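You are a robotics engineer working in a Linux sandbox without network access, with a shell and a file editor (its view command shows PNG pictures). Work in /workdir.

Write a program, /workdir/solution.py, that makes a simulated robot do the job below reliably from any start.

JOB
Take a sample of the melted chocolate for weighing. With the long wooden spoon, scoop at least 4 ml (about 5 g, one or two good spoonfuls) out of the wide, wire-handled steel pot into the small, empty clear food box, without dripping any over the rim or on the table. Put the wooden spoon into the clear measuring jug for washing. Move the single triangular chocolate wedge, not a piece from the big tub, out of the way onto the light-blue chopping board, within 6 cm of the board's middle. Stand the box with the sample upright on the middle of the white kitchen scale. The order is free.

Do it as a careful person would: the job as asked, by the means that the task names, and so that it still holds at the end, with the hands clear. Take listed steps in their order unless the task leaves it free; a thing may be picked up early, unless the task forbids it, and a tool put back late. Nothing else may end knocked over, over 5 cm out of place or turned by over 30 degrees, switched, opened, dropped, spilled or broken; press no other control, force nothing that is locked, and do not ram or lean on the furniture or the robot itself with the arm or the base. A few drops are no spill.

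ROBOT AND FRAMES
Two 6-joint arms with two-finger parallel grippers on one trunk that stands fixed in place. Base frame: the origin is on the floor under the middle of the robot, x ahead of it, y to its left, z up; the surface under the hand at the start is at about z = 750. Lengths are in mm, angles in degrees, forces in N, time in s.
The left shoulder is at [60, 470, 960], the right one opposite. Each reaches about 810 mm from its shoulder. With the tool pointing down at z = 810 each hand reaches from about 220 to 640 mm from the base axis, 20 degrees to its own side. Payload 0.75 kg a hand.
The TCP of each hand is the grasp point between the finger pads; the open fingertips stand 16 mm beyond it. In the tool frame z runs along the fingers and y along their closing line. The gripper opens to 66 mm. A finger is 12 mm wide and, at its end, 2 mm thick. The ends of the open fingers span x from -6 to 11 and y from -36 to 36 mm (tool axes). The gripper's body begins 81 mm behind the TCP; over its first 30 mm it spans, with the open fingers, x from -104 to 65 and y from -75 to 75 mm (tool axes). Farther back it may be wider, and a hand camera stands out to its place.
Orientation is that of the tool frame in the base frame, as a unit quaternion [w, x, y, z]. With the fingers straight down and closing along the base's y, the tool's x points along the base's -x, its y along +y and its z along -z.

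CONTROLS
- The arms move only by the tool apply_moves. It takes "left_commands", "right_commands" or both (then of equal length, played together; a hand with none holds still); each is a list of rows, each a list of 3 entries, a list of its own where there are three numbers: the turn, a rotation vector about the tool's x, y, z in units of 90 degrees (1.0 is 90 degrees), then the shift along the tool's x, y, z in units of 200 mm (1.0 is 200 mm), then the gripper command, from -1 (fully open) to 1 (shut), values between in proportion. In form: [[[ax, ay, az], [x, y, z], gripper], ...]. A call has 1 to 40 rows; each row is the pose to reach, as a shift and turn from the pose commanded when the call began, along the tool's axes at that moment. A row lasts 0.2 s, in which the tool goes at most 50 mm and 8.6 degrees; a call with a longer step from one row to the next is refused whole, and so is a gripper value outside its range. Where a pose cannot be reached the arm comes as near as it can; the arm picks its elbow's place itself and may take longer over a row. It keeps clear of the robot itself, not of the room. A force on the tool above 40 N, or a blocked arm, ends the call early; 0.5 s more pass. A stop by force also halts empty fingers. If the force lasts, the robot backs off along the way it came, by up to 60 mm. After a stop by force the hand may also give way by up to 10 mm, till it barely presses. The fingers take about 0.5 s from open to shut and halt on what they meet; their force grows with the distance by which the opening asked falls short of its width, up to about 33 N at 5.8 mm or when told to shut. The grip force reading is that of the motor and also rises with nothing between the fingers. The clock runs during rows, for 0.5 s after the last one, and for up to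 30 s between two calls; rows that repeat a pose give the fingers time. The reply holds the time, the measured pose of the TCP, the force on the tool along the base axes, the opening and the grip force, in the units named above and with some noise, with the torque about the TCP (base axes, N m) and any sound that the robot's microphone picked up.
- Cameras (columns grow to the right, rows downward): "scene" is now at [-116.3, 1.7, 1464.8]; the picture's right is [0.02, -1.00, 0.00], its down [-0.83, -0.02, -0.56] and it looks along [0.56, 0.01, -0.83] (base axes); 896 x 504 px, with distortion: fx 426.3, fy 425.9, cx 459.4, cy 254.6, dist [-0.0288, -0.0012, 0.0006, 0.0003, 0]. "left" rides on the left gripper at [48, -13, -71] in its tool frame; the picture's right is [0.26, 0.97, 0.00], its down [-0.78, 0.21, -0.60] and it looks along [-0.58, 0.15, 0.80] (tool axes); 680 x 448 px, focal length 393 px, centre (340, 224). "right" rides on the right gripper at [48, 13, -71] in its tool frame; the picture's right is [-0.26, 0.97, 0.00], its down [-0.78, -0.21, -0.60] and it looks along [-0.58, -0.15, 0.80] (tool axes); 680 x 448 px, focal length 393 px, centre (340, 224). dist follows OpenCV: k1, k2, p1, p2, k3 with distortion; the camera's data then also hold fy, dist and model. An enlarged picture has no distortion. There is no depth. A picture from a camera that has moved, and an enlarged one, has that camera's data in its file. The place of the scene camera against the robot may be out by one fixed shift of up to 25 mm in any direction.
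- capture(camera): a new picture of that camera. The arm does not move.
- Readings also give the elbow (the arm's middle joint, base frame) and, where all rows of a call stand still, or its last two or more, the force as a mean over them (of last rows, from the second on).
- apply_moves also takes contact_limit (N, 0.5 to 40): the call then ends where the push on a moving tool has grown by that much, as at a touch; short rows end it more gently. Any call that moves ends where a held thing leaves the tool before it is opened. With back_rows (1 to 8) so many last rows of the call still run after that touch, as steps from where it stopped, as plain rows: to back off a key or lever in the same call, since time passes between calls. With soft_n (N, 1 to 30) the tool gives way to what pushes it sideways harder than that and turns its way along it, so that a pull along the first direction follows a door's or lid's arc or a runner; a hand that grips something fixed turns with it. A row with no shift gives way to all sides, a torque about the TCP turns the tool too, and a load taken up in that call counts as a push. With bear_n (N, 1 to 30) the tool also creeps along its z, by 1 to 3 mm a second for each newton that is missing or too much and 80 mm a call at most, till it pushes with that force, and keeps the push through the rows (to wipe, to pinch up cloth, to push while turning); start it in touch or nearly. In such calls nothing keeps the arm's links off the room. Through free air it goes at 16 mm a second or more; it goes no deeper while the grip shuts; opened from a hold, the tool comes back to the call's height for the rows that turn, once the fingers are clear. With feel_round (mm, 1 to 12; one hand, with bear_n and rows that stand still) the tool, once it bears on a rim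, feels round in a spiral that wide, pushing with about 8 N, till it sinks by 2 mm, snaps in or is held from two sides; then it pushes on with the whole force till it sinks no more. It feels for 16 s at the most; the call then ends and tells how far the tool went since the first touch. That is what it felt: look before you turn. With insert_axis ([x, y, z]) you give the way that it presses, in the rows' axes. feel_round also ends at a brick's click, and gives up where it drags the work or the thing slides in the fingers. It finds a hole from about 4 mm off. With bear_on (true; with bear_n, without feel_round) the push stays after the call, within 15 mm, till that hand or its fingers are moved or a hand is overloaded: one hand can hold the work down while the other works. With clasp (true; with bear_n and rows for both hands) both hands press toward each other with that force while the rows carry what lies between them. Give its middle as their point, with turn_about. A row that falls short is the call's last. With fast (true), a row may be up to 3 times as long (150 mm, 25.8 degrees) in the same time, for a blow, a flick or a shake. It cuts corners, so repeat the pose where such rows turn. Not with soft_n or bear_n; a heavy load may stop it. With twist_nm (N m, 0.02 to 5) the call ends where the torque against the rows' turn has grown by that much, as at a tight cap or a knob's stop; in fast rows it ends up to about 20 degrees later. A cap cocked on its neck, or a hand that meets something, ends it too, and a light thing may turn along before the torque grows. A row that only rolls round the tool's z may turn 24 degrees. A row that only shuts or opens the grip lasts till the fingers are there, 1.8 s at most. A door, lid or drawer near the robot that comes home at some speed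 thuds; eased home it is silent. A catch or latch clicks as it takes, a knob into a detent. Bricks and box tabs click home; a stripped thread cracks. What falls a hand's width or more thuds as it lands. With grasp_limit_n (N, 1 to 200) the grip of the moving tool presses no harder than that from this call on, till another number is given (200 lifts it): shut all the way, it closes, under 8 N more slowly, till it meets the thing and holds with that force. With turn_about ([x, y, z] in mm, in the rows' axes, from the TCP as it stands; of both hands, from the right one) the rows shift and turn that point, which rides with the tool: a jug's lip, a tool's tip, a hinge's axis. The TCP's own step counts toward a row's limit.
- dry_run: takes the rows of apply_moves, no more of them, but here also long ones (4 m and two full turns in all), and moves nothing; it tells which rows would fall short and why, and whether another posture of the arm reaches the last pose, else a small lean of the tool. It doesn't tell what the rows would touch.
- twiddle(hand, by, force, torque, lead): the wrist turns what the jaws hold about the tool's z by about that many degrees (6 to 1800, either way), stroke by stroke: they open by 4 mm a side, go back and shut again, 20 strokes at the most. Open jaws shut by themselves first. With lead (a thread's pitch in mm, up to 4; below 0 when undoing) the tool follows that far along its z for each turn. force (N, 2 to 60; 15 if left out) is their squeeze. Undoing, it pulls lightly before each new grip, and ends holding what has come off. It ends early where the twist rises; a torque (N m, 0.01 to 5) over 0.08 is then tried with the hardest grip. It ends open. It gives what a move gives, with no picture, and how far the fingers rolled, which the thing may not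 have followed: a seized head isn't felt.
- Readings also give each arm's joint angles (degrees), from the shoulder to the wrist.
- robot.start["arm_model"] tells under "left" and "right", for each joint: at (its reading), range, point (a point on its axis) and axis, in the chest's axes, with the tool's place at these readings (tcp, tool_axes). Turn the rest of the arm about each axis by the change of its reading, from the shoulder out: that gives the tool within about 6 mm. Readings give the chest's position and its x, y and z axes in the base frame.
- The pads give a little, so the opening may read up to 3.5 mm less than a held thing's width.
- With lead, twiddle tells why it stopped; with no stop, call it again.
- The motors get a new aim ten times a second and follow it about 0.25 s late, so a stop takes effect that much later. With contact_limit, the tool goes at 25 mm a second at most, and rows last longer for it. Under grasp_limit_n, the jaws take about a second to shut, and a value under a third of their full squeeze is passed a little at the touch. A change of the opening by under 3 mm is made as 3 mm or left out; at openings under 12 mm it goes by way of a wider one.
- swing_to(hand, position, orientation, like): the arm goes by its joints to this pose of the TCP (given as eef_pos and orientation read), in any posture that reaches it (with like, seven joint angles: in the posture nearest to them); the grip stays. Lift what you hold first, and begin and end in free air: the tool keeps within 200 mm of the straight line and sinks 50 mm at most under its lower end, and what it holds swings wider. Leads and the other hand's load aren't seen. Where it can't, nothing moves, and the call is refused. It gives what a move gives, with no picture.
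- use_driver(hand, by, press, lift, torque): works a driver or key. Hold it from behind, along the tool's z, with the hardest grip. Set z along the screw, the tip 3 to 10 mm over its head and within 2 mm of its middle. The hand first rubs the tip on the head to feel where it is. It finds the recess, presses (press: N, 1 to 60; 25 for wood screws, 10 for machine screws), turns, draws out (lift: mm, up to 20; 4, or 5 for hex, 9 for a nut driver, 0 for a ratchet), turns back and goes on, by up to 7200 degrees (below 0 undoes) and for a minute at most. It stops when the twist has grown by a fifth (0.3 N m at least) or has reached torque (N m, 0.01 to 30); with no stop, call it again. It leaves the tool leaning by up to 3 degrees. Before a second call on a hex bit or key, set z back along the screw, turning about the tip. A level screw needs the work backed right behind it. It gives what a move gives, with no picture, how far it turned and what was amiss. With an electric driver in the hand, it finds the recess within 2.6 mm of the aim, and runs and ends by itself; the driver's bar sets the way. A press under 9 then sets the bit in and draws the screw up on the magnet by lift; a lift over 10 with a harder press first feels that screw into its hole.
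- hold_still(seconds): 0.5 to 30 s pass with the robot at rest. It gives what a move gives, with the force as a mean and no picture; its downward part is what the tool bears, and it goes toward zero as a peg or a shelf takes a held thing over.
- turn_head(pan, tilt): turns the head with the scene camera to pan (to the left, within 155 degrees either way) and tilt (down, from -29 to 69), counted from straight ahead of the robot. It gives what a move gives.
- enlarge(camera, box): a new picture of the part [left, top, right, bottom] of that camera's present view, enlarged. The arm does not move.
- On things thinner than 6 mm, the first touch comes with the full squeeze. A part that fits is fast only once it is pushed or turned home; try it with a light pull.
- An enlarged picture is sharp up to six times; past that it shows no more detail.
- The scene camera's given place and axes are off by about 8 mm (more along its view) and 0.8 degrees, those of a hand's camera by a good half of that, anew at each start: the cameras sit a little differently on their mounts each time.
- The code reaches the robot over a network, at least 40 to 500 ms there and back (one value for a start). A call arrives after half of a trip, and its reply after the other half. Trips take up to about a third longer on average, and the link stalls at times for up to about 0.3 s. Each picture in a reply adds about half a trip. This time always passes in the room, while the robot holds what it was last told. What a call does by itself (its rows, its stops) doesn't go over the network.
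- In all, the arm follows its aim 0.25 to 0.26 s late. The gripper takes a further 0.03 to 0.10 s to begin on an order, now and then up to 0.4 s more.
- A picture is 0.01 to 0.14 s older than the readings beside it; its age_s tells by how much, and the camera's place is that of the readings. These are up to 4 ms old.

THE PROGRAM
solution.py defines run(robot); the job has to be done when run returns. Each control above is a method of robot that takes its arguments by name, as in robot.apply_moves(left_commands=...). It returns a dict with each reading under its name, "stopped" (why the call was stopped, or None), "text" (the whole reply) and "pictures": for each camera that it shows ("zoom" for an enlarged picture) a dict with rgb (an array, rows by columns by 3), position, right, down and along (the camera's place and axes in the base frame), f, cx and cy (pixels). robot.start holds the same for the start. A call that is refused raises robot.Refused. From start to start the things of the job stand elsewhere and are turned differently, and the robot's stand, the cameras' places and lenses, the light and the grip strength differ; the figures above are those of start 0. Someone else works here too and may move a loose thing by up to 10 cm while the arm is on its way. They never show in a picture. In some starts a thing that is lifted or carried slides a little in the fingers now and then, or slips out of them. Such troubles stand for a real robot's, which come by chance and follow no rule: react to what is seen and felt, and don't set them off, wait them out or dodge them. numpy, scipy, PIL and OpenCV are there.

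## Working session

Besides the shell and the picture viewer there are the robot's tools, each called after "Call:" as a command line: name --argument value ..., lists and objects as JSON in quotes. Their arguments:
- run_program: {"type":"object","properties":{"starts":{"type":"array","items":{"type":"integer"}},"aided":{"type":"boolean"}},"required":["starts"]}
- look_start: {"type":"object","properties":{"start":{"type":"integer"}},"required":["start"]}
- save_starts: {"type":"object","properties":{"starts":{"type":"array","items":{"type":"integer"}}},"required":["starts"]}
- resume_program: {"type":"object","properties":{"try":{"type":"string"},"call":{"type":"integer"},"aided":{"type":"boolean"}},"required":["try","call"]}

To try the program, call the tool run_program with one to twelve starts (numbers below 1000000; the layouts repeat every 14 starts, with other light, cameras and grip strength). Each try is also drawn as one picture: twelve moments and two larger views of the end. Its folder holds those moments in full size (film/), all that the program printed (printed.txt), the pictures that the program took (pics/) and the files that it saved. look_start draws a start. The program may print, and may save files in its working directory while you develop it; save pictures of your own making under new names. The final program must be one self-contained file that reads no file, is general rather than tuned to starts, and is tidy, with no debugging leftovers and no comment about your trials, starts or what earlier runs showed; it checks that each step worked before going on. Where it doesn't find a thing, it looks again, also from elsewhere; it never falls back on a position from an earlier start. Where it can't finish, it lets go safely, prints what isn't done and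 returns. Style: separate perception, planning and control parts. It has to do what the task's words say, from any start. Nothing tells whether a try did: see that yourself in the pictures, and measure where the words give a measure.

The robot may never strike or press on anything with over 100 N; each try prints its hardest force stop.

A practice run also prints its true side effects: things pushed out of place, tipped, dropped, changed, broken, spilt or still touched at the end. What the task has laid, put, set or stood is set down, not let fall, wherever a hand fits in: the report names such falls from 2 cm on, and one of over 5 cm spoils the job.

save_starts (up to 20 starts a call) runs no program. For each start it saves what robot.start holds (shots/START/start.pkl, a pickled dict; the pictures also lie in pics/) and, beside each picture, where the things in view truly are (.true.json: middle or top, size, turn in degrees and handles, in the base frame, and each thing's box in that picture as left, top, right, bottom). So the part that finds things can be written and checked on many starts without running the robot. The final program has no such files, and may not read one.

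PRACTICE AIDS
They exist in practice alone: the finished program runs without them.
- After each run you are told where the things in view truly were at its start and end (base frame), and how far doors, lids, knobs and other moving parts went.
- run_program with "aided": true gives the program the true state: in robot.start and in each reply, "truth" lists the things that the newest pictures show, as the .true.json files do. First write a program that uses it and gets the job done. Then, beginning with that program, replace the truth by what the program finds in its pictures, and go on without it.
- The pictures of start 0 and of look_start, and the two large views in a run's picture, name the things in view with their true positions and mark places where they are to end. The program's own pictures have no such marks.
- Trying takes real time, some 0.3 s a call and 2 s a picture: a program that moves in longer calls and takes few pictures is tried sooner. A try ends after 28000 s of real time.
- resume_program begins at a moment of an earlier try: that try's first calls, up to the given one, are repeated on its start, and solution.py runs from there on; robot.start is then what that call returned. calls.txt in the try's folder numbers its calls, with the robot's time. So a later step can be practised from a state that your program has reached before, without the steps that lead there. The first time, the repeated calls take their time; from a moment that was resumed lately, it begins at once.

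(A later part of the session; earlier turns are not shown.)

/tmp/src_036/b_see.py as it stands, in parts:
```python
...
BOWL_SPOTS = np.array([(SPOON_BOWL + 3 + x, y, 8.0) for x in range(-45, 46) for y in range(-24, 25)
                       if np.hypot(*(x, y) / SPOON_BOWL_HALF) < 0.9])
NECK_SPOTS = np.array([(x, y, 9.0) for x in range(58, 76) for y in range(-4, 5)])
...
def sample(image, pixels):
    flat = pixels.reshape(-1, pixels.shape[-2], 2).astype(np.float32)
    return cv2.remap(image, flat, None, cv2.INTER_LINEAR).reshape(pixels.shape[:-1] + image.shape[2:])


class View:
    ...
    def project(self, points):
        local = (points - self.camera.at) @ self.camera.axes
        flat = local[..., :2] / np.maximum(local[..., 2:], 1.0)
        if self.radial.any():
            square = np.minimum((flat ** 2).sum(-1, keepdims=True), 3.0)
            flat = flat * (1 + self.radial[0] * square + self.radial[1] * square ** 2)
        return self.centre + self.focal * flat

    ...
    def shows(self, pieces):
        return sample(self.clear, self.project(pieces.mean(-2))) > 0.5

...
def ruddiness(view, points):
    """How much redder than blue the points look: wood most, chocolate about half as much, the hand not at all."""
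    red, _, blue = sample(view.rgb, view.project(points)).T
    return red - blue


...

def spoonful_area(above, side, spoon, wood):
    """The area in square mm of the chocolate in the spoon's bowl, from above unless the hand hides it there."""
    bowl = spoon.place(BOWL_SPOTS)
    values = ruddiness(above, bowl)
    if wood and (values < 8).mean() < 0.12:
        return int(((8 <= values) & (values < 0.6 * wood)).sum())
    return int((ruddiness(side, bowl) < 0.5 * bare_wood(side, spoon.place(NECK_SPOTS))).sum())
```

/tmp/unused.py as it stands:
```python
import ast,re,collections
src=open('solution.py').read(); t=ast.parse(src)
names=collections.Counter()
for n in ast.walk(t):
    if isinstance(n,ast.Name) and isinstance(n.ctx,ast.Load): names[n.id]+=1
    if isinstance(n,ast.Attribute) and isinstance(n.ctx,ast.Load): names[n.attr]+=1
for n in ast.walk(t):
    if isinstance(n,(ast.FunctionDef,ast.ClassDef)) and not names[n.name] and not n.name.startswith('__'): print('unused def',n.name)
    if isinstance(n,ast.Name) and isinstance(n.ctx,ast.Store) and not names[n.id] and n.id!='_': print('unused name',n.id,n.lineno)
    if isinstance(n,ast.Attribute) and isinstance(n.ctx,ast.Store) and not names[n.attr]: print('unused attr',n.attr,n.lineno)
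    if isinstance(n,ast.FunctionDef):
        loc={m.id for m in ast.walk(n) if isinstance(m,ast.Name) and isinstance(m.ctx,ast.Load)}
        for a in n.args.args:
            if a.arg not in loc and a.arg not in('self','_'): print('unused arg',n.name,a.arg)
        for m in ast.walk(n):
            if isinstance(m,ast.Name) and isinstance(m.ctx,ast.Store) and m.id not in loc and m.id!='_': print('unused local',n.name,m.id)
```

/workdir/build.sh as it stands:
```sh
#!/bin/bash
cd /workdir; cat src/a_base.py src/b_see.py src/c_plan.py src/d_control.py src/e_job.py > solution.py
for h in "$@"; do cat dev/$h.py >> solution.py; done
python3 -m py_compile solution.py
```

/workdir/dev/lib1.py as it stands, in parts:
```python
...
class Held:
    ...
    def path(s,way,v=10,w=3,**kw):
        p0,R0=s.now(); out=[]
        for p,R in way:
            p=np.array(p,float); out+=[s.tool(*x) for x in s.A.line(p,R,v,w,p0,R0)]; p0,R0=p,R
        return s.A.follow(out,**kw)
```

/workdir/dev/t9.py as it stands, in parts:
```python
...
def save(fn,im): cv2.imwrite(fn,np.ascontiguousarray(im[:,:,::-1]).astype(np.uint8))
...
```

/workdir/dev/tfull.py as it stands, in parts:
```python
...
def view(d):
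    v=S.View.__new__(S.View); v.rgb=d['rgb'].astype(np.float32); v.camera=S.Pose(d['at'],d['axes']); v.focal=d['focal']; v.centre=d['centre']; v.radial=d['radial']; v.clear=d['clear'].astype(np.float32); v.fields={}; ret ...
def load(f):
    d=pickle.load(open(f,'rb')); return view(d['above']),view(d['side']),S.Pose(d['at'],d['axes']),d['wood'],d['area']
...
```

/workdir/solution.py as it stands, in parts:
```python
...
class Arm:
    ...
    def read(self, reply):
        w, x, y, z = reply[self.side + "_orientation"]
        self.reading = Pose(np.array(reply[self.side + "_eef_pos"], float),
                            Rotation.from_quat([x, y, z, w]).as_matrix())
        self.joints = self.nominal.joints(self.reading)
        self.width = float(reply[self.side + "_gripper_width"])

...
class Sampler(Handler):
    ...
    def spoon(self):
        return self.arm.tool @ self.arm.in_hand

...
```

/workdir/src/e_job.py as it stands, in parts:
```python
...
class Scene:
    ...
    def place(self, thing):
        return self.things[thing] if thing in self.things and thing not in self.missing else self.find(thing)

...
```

View /tmp/m.png

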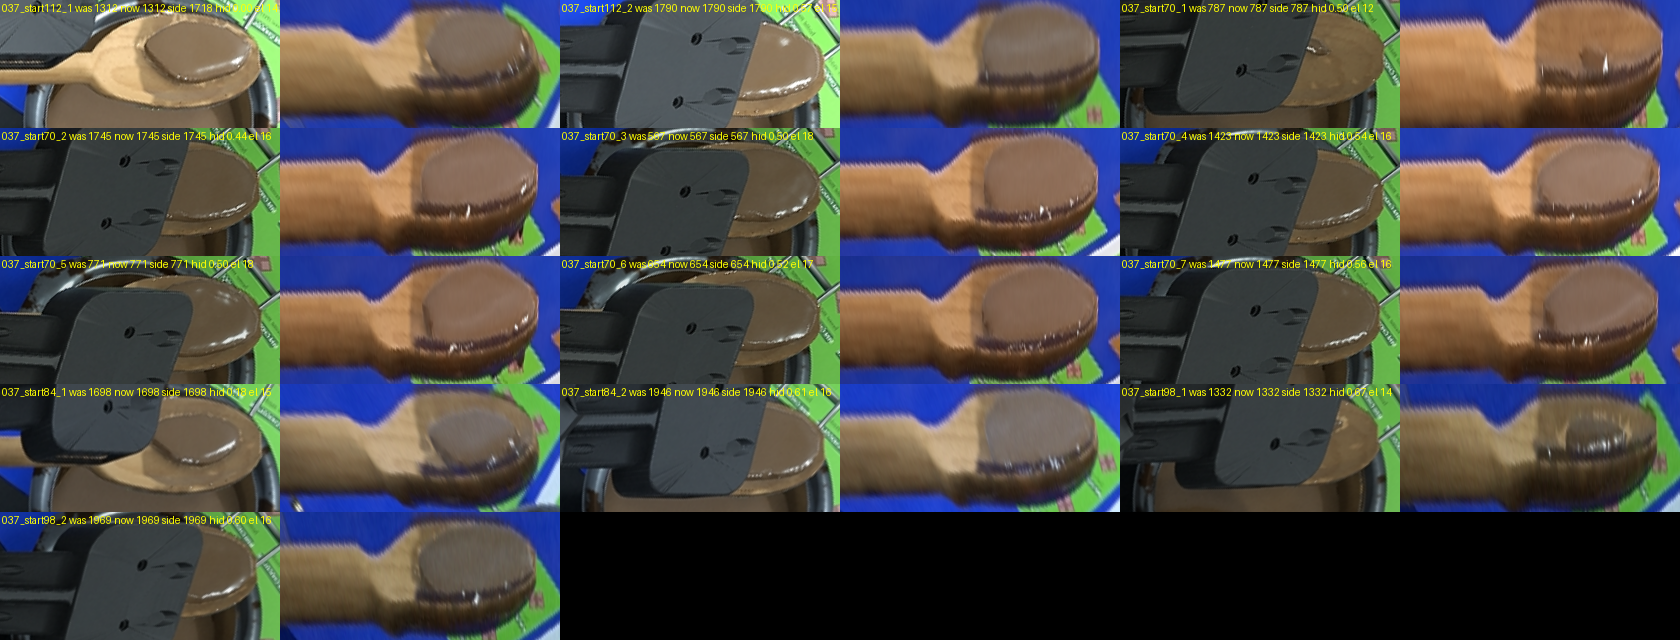

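```bash
cd /workdir && cat > /tmp/t2.py <<'E'
import sys,glob; sys.path.insert(0,'/workdir/dev')
from tfull import *
rows=[]
for f in sorted(glob.glob('/tmp/full/03*')):
    a,s,sp,wood,area=load(f)
    x,y=np.meshgrid(np.arange(40,160,.6),np.arange(-30,30,.6)); pts=sp.place(np.dstack([x,y,np.full(x.shape,8.0)]))
    c=S.sample(s.rgb,s.project(pts))+1; n=np.median(S.sample(s.rgb,s.project(sp.place(S.NECK_SPOTS)))+1,0)
    g=np.log(c[...,2]/c[...,0])-np.log(n[2]/n[0]); l=c[...,1]/n[1]
    m=cv2.applyColorMap(((g+0.2)/0.8*255).clip(0,255).astype(np.uint8),cv2.COLORMAP_JET)[...,::-1]
    im=Image.fromarray(np.hstack([c.clip(0,255).astype(np.uint8),m])); ImageDraw.Draw(im).text((2,2),f"{f.split('/')[-1][4:-4]} {area}",fill=(255,255,0)); rows.append(np.array(im))
    b=S.sample(s.rgb,s.project(sp.place(S.BOWL_SPOTS)))+1; gb=np.log(b[:,2]/b[:,0])-np.log(n[2]/n[0]); lb=b[:,1]/n[1]
    print(f.split('/')[-1][4:-4].ljust(12),area,n.round(),[int(((gb>t)).sum()) for t in(.1,.15,.2,.25)],[int(((gb>t)&(lb>.5)).sum()) for t in(.1,.15,.2,.25)])
while len(rows)%4: rows.append(rows[0]*0)
Image.fromarray(np.vstack([np.hstack(rows[i:i+4]) for i in range(0,len(rows),4)])).save('/tmp/m.png')
E
python3 /tmp/t2.py
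```

```text
start54_1    1847 [175. 144. 100.] [1635, 1522, 1390, 1068] [1282, 1214, 1126, 866]
start55_1    2058 [162. 144. 104.] [1849, 1751, 1664, 1524] [1596, 1538, 1485, 1382]
start56_1    1182 [174. 155. 108.] [846, 623, 378, 157] [554, 397, 226, 66]
start56_2    1692 [176. 155. 109.] [1451, 1294, 1150, 905] [1101, 993, 901, 715]
start56_3    1984 [155. 137.  96.] [1651, 1546, 1341, 878] [1319, 1267, 1146, 759]
start57_1    2066 [204. 170. 119.] [1739, 1622, 1445, 1267] [1487, 1416, 1285, 1172]
start58_1    1826 [152. 146. 104.] [1600, 1403, 1251, 1079] [1436, 1290, 1173, 1038]
start59_1    2202 [171. 141.  98.] [1794, 1668, 1504, 1199] [1445, 1402, 1312, 1072]
start60_1    1916 [174. 146. 106.] [1634, 1459, 1287, 1092] [1472, 1341, 1217, 1054]
start61_1    2023 [151. 126.  88.] [1709, 1617, 1490, 1320] [1524, 1463, 1363, 1237]
start62_1    1899 [182. 150. 105.] [1675, 1508, 1348, 1156] [1289, 1190, 1109, 988]
start63_1    1858 [176. 153. 113.] [1576, 1428, 1263, 1017] [1417, 1315, 1184, 959]
start64_1    1946 [164. 135.  88.] [1739, 1654, 1544, 1397] [1596, 1545, 1465, 1353]
start65_1    2014 [173. 138.  92.] [1876, 1688, 1540, 1266] [1622, 1492, 1389, 1149]
start112_1   1312 [200. 163. 117.] [1328, 1102, 864, 312] [1012, 855, 694, 204]
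start112_2   1790 [184. 151. 108.] [1535, 1366, 1005, 465] [1288, 1192, 914, 426]
start70_1    787 [204. 152. 102.] [663, 446, 272, 134] [498, 331, 215, 113]
start70_2    1745 [195. 146.  98.] [1539, 1439, 1338, 1140] [1414, 1367, 1298, 1123]
start70_3    567 [200. 149. 100.] [1801, 1599, 1264, 225] [1617, 1442, 1146, 149]
start70_4    1423 [212. 159. 108.] [1589, 1484, 1323, 908] [1451, 1392, 1276, 895]
start70_5    771 [189. 142.  96.] [1768, 1553, 1193, 398] [1552, 1382, 1062, 321]
start70_6    654 [184. 137.  92.] [1825, 1651, 1311, 421] [1625, 1485, 1176, 319]
start70_7    1477 [179. 134.  90.] [1533, 1409, 1306, 1091] [1377, 1305, 1239, 1072]
start84_1    1698 [187. 162. 125.] [1295, 1058, 809, 477] [923, 738, 555, 261]
start84_2    1946 [191. 165. 129.] [1598, 1504, 1341, 685] [1354, 1297, 1165, 532]
start98_1    1332 [155. 135.  97.] [668, 452, 279, 208] [453, 294, 154, 117]
start98_2    1969 [154. 133.  95.] [1745, 1630, 1522, 1075] [1471, 1404, 1331, 929]
```

View /tmp/m.png

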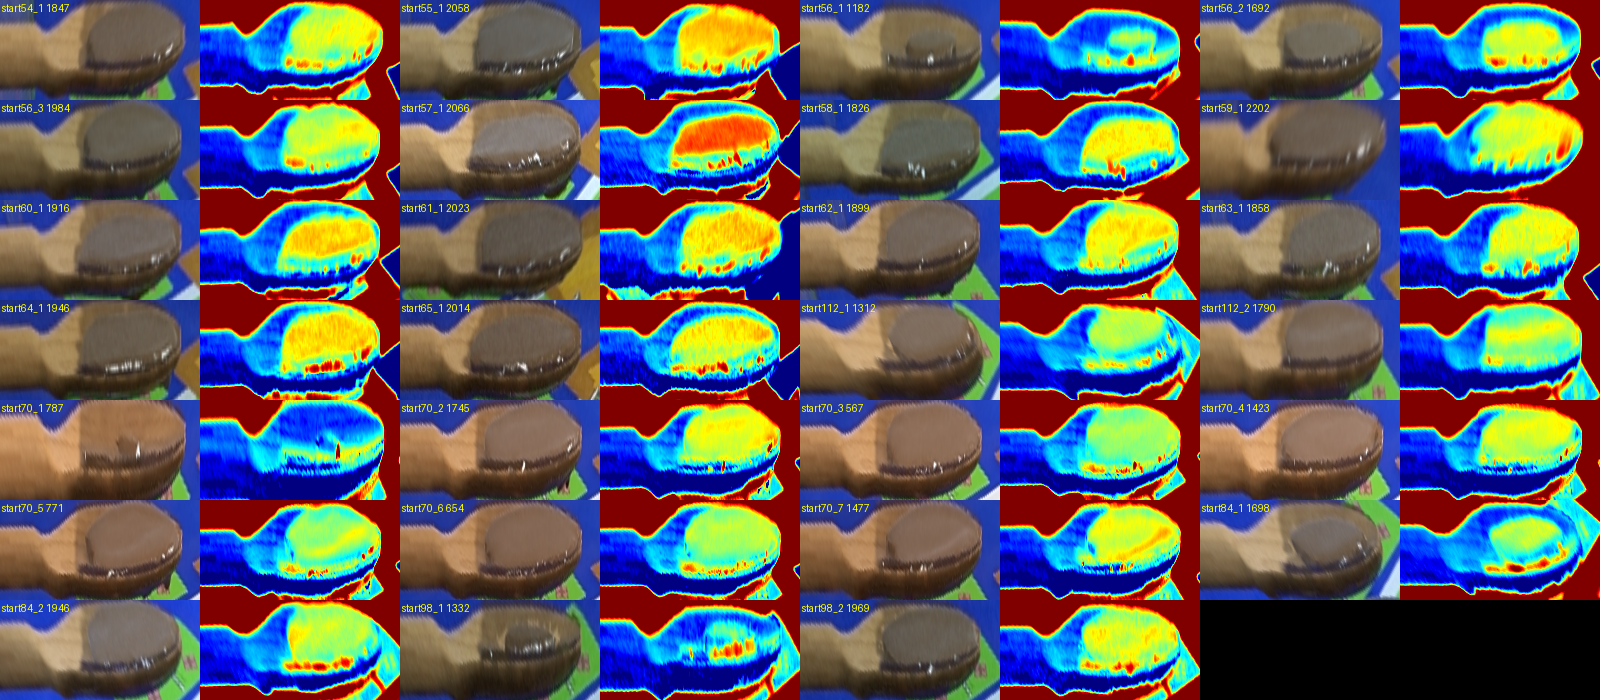

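```bash
cd /workdir && cat > /tmp/t3.py <<'E'
import sys,glob; sys.path.insert(0,'/workdir/dev')
from tfull import *
for f in sorted(glob.glob('/tmp/full/03*')):
    a,s,sp,wood,area=load(f)
    b=S.sample(a.rgb,a.project(sp.place(S.BOWL_SPOTS)))+1; g=np.log(b[:,0]/b[:,2]); d=b[:,0]-b[:,2]
    hand=g<0.15
    print(f.split('/')[-1][4:-4].ljust(12),area,'hid',[round(float((g<t).mean()),2) for t in(.1,.15,.2,.25)],'hand g',np.round(np.median(g[hand]),2) if hand.mean()>.1 else '-','choc g',np.percentile(g[~hand],[10,30,50]).round(2),'choc/wood',(np.percentile(d[~hand],[20,40,60])/wood).round(2),'geo hidden',round(1-float(a.shows(sp.place(S.BOWL_SPOTS)[:,None]).mean()),2))
E
python3 /tmp/t3.py
python3 - <<'E'
# colour casts of the scene camera over many starts: R/B of the robot's grey stand
import glob,numpy as np
from PIL import Image
v=[]
for d in sorted(glob.glob('/workdir/runs/03[4-7]_start*')):
    f=sorted(glob.glob(d+'/pics/0*_scene.png'))[1:2]
    if f:
        a=np.array(Image.open(f[0]).convert('RGB')).astype(float)[420:490,300:600].reshape(-1,3).mean(0); v.append((round(np.log(a[0]/a[2]),2),round(a[1]),d.split('/')[-1]))
print(sorted(v)[:4],sorted(v)[-5:],len(v))
E
```

```text
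start54_1    1847 hid [0.01, 0.01, 0.02, 0.02] hand g - choc g [0.44 0.49 0.51] choc/wood [0.5  0.52 0.55] geo hidden 1.0
start55_1    2058 hid [0.02, 0.03, 0.04, 0.1] hand g - choc g [0.27 0.32 0.34] choc/wood [0.41 0.43 0.45] geo hidden 1.0
start56_1    1182 hid [0.73, 0.73, 0.73, 0.74] hand g -0.1 choc g [0.33 0.49 0.55] choc/wood [0.33 0.44 0.62] geo hidden 1.0
start56_2    1692 hid [0.52, 0.53, 0.54, 0.55] hand g -0.1 choc g [0.36 0.45 0.49] choc/wood [0.46 0.49 0.6 ] geo hidden 1.0
start56_3    1984 hid [0.51, 0.51, 0.52, 0.53] hand g -0.1 choc g [0.35 0.44 0.46] choc/wood [0.44 0.47 0.48] geo hidden 1.0
start57_1    2066 hid [0.0, 0.01, 0.02, 0.04] hand g - choc g [0.39 0.43 0.46] choc/wood [0.44 0.46 0.48] geo hidden 1.0
start58_1    1826 hid [0.01, 0.02, 0.02, 0.03] hand g - choc g [0.45 0.5  0.53] choc/wood [0.49 0.52 0.54] geo hidden 1.0
start59_1    2202 hid [0.01, 0.01, 0.02, 0.02] hand g - choc g [0.4  0.45 0.46] choc/wood [0.46 0.48 0.49] geo hidden 1.0
start60_1    1916 hid [0.01, 0.01, 0.02, 0.03] hand g - choc g [0.38 0.44 0.46] choc/wood [0.48 0.5  0.52] geo hidden 1.0
start61_1    2023 hid [0.02, 0.02, 0.04, 0.05] hand g - choc g [0.31 0.37 0.4 ] choc/wood [0.43 0.46 0.48] geo hidden 1.0
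start62_1    1899 hid [0.01, 0.02, 0.02, 0.03] hand g - choc g [0.42 0.45 0.46] choc/wood [0.48 0.49 0.51] geo hidden 1.0
start63_1    1858 hid [0.01, 0.01, 0.02, 0.02] hand g - choc g [0.38 0.41 0.43] choc/wood [0.47 0.49 0.52] geo hidden 1.0
start64_1    1946 hid [0.0, 0.01, 0.01, 0.02] hand g - choc g [0.47 0.51 0.54] choc/wood [0.49 0.51 0.53] geo hidden 1.0
start65_1    2014 hid [0.01, 0.01, 0.02, 0.03] hand g - choc g [0.41 0.47 0.5 ] choc/wood [0.48 0.5  0.52] geo hidden 1.0
start112_1   1312 hid [0.0, 0.01, 0.02, 0.03] hand g - choc g [0.39 0.42 0.44] choc/wood [0.54 0.56 0.67] geo hidden 1.0
start112_2   1790 hid [0.57, 0.59, 0.6, 0.62] hand g -0.14 choc g [0.28 0.38 0.41] choc/wood [0.48 0.52 0.54] geo hidden 1.0
start70_1    787 hid [0.49, 0.5, 0.5, 0.5] hand g -0.1 choc g [0.49 0.55 0.57] choc/wood [0.6  0.67 0.7 ] geo hidden 1.0
start70_2    1745 hid [0.44, 0.45, 0.45, 0.46] hand g -0.1 choc g [0.39 0.45 0.46] choc/wood [0.46 0.48 0.49] geo hidden 1.0
start70_3    567 hid [0.5, 0.51, 0.52, 0.53] hand g -0.1 choc g [0.32 0.4  0.43] choc/wood [0.43 0.47 0.48] geo hidden 1.0
start70_4    1423 hid [0.54, 0.55, 0.56, 0.57] hand g -0.1 choc g [0.34 0.44 0.45] choc/wood [0.45 0.48 0.49] geo hidden 1.0
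start70_5    771 hid [0.5, 0.51, 0.53, 0.54] hand g -0.11 choc g [0.29 0.39 0.44] choc/wood [0.41 0.46 0.48] geo hidden 1.0
start70_6    654 hid [0.53, 0.53, 0.54, 0.56] hand g -0.11 choc g [0.33 0.42 0.44] choc/wood [0.44 0.47 0.49] geo hidden 1.0
start70_7    1477 hid [0.57, 0.57, 0.58, 0.59] hand g -0.11 choc g [0.37 0.44 0.46] choc/wood [0.46 0.48 0.49] geo hidden 1.0
start84_1    1698 hid [0.18, 0.19, 0.2, 0.21] hand g -0.19 choc g [0.35 0.38 0.42] choc/wood [0.49 0.52 0.65] geo hidden 1.0
start84_2    1946 hid [0.62, 0.63, 0.64, 0.65] hand g -0.19 choc g [0.29 0.36 0.37] choc/wood [0.45 0.49 0.5 ] geo hidden 1.0
start98_1    1332 hid [0.67, 0.67, 0.67, 0.68] hand g -0.14 choc g [0.38 0.51 0.53] choc/wood [0.41 0.58 0.63] geo hidden 1.0
start98_2    1969 hid [0.61, 0.62, 0.63, 0.64] hand g -0.13 choc g [0.31 0.42 0.44] choc/wood [0.42 0.45 0.47] geo hidden 1.0
[(np.float64(-0.29), 64, '035_start55'), (np.float64(-0.24), 69, '037_start84'), (np.float64(-0.23), 72, '036_start75'), (np.float64(-0.22), 59, '036_start68')] [(np.float64(-0.06), 82, '036_start69'), (np.float64(-0.05), 57, '035_start64'), (np.float64(-0.04), 57, '035_start58'), (np.float64(-0.02), 69, '036_start66'), (np.float64(0.01), 62, '036_start74')] 32
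```

```bash
cd /workdir && python3 - <<'E'
exec(open('/workdir/dev/ed.py').read())
s=open('/workdir/src/b_see.py').read()
i=s.index('def spoonful_area(')
print(repr(s[i:]))
s=s[:i]+'''def greyness(view, points):
    """The logarithm of blue over red at the points; its differences do not depend on the camera's colour cast."""
    red, _, blue = sample(view.rgb, view.project(points)).T + 1
    return np.log(blue / red)


def spoonful_area(above, side, spoon, wood):
    """The area in square mm of the chocolate in the spoon's bowl, from above unless the hand hides it there.

    From the side, chocolate looks greyer than the spoon's neck, and the bowl's near wall hides a fifth of it.
    """
    bowl = spoon.place(BOWL_SPOTS)
    values = ruddiness(above, bowl)
    if wood and (values < 8).mean() < 0.12:
        return int(((8 <= values) & (values < 0.6 * wood)).sum())
    greyer = greyness(side, bowl) - np.median(greyness(side, spoon.place(NECK_SPOTS)))
    return int(((0.13 < greyer) & (greyer < 0.7)).sum() / 0.8)


'''
open('/workdir/src/b_see.py','w').write(s)
E
./build.sh; grep -n -B4 -A3 "^# Planning" solution.py; python3 dev/tfull.py '/tmp/full/03*' | cut -c1-70
```

```text
'def spoonful_area(above, side, spoon, wood):\n    """The area in square mm of the chocolate in the spoon\'s bowl, from above unless the hand hides it there."""\n    bowl = spoon.place(BOWL_SPOTS)\n    values = ruddiness(above, bowl)\n    if wood and (values < 8).mean() < 0.12:\n        return int(((8 <= values) & (values < 0.6 * wood)).sum())\n    return int((ruddiness(side, bowl) < 0.5 * bare_wood(side, spoon.place(NECK_SPOTS))).sum())\n'
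715-    return int(((0.13 < greyer) & (greyer < 0.7)).sum() / 0.8)
716-
717-
718-# ----------------------------------------------------------------------------------------------
719:# Planning: the arm's linkage, room around it, and the ways of the hand and the spoon
720-# ----------------------------------------------------------------------------------------------
721-
722-UPPER_ARM, FOREARM, HAND = np.array([60.0, 0.0, 300.0]), 300.0, 199.7
035_start54_1.pkl was 1847 now 1847 side 1961 hid 0.0 el 17 wood 73 ne
035_start55_1.pkl was 2058 now 2058 side 2238 hid 0.01 el 16 wood 54 n
035_start56_1.pkl was 1182 now 981 side 981 hid 0.73 el 14 wood 81 nec
035_start56_2.pkl was 1692 now 1717 side 1717 hid 0.52 el 16 wood 81 n
035_start56_3.pkl was 1984 now 2002 side 2002 hid 0.5 el 16 wood 81 ne
035_start57_1.pkl was 2066 now 2066 side 2086 hid 0.0 el 17 wood 66 ne
035_start58_1.pkl was 1826 now 1826 side 1835 hid 0.0 el 19 wood 68 ne
035_start59_1.pkl was 2202 now 2202 side 2135 hid 0.0 el 15 wood 77 ne
035_start60_1.pkl was 1916 now 1916 side 1912 hid 0.0 el 18 wood 71 ne
035_start61_1.pkl was 2023 now 2023 side 2077 hid 0.01 el 18 wood 63 n
035_start62_1.pkl was 1899 now 1899 side 1941 hid 0.0 el 17 wood 70 ne
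035_start63_1.pkl was 1858 now 1858 side 1891 hid 0.0 el 16 wood 72 ne
035_start64_1.pkl was 1946 now 1946 side 2111 hid 0.0 el 17 wood 70 ne
035_start65_1.pkl was 2014 now 2014 side 2201 hid 0.0 el 17 wood 72 ne
037_start112_1.pkl was 1312 now 1312 side 1496 hid 0.0 el 14 wood 90 n
037_start112_2.pkl was 1790 now 1838 side 1838 hid 0.57 el 15 wood 90 
037_start70_1.pkl was 787 now 667 side 667 hid 0.5 el 12 wood 70 neck 
037_start70_2.pkl was 1745 now 1841 side 1841 hid 0.44 el 16 wood 70 n
037_start70_3.pkl was 567 now 2106 side 2106 hid 0.5 el 18 wood 70 nec
037_start70_4.pkl was 1423 now 1933 side 1933 hid 0.54 el 16 wood 70 n
037_start70_5.pkl was 771 now 2067 side 2067 hid 0.5 el 18 wood 70 nec
037_start70_6.pkl was 654 now 2173 side 2173 hid 0.52 el 17 wood 70 ne
037_start70_7.pkl was 1477 now 1838 side 1838 hid 0.56 el 16 wood 70 n
037_start84_1.pkl was 1698 now 1432 side 1432 hid 0.18 el 15 wood 67 n
037_start84_2.pkl was 1946 now 1936 side 1936 hid 0.61 el 16 wood 67 n
037_start98_1.pkl was 1332 now 762 side 762 hid 0.67 el 14 wood 71 nec
037_start98_2.pkl was 1969 now 2105 side 2105 hid 0.6 el 16 wood 71 ne
```

```bash
cd /workdir && ./build.sh && python3 /tmp/unused.py; awk 'length>120{print FILENAME":"FNR}' solution.py; cp solution.py /tmp/solution_plain_038.py; rm -rf /tmp/src_038; cp -r src /tmp/src_038; tail -3 solution.py
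```

```text
def run(robot):
    undone = Job(robot).run()
    print("Not done: " + ", ".join(undone) if undone else "The job is done.")
```

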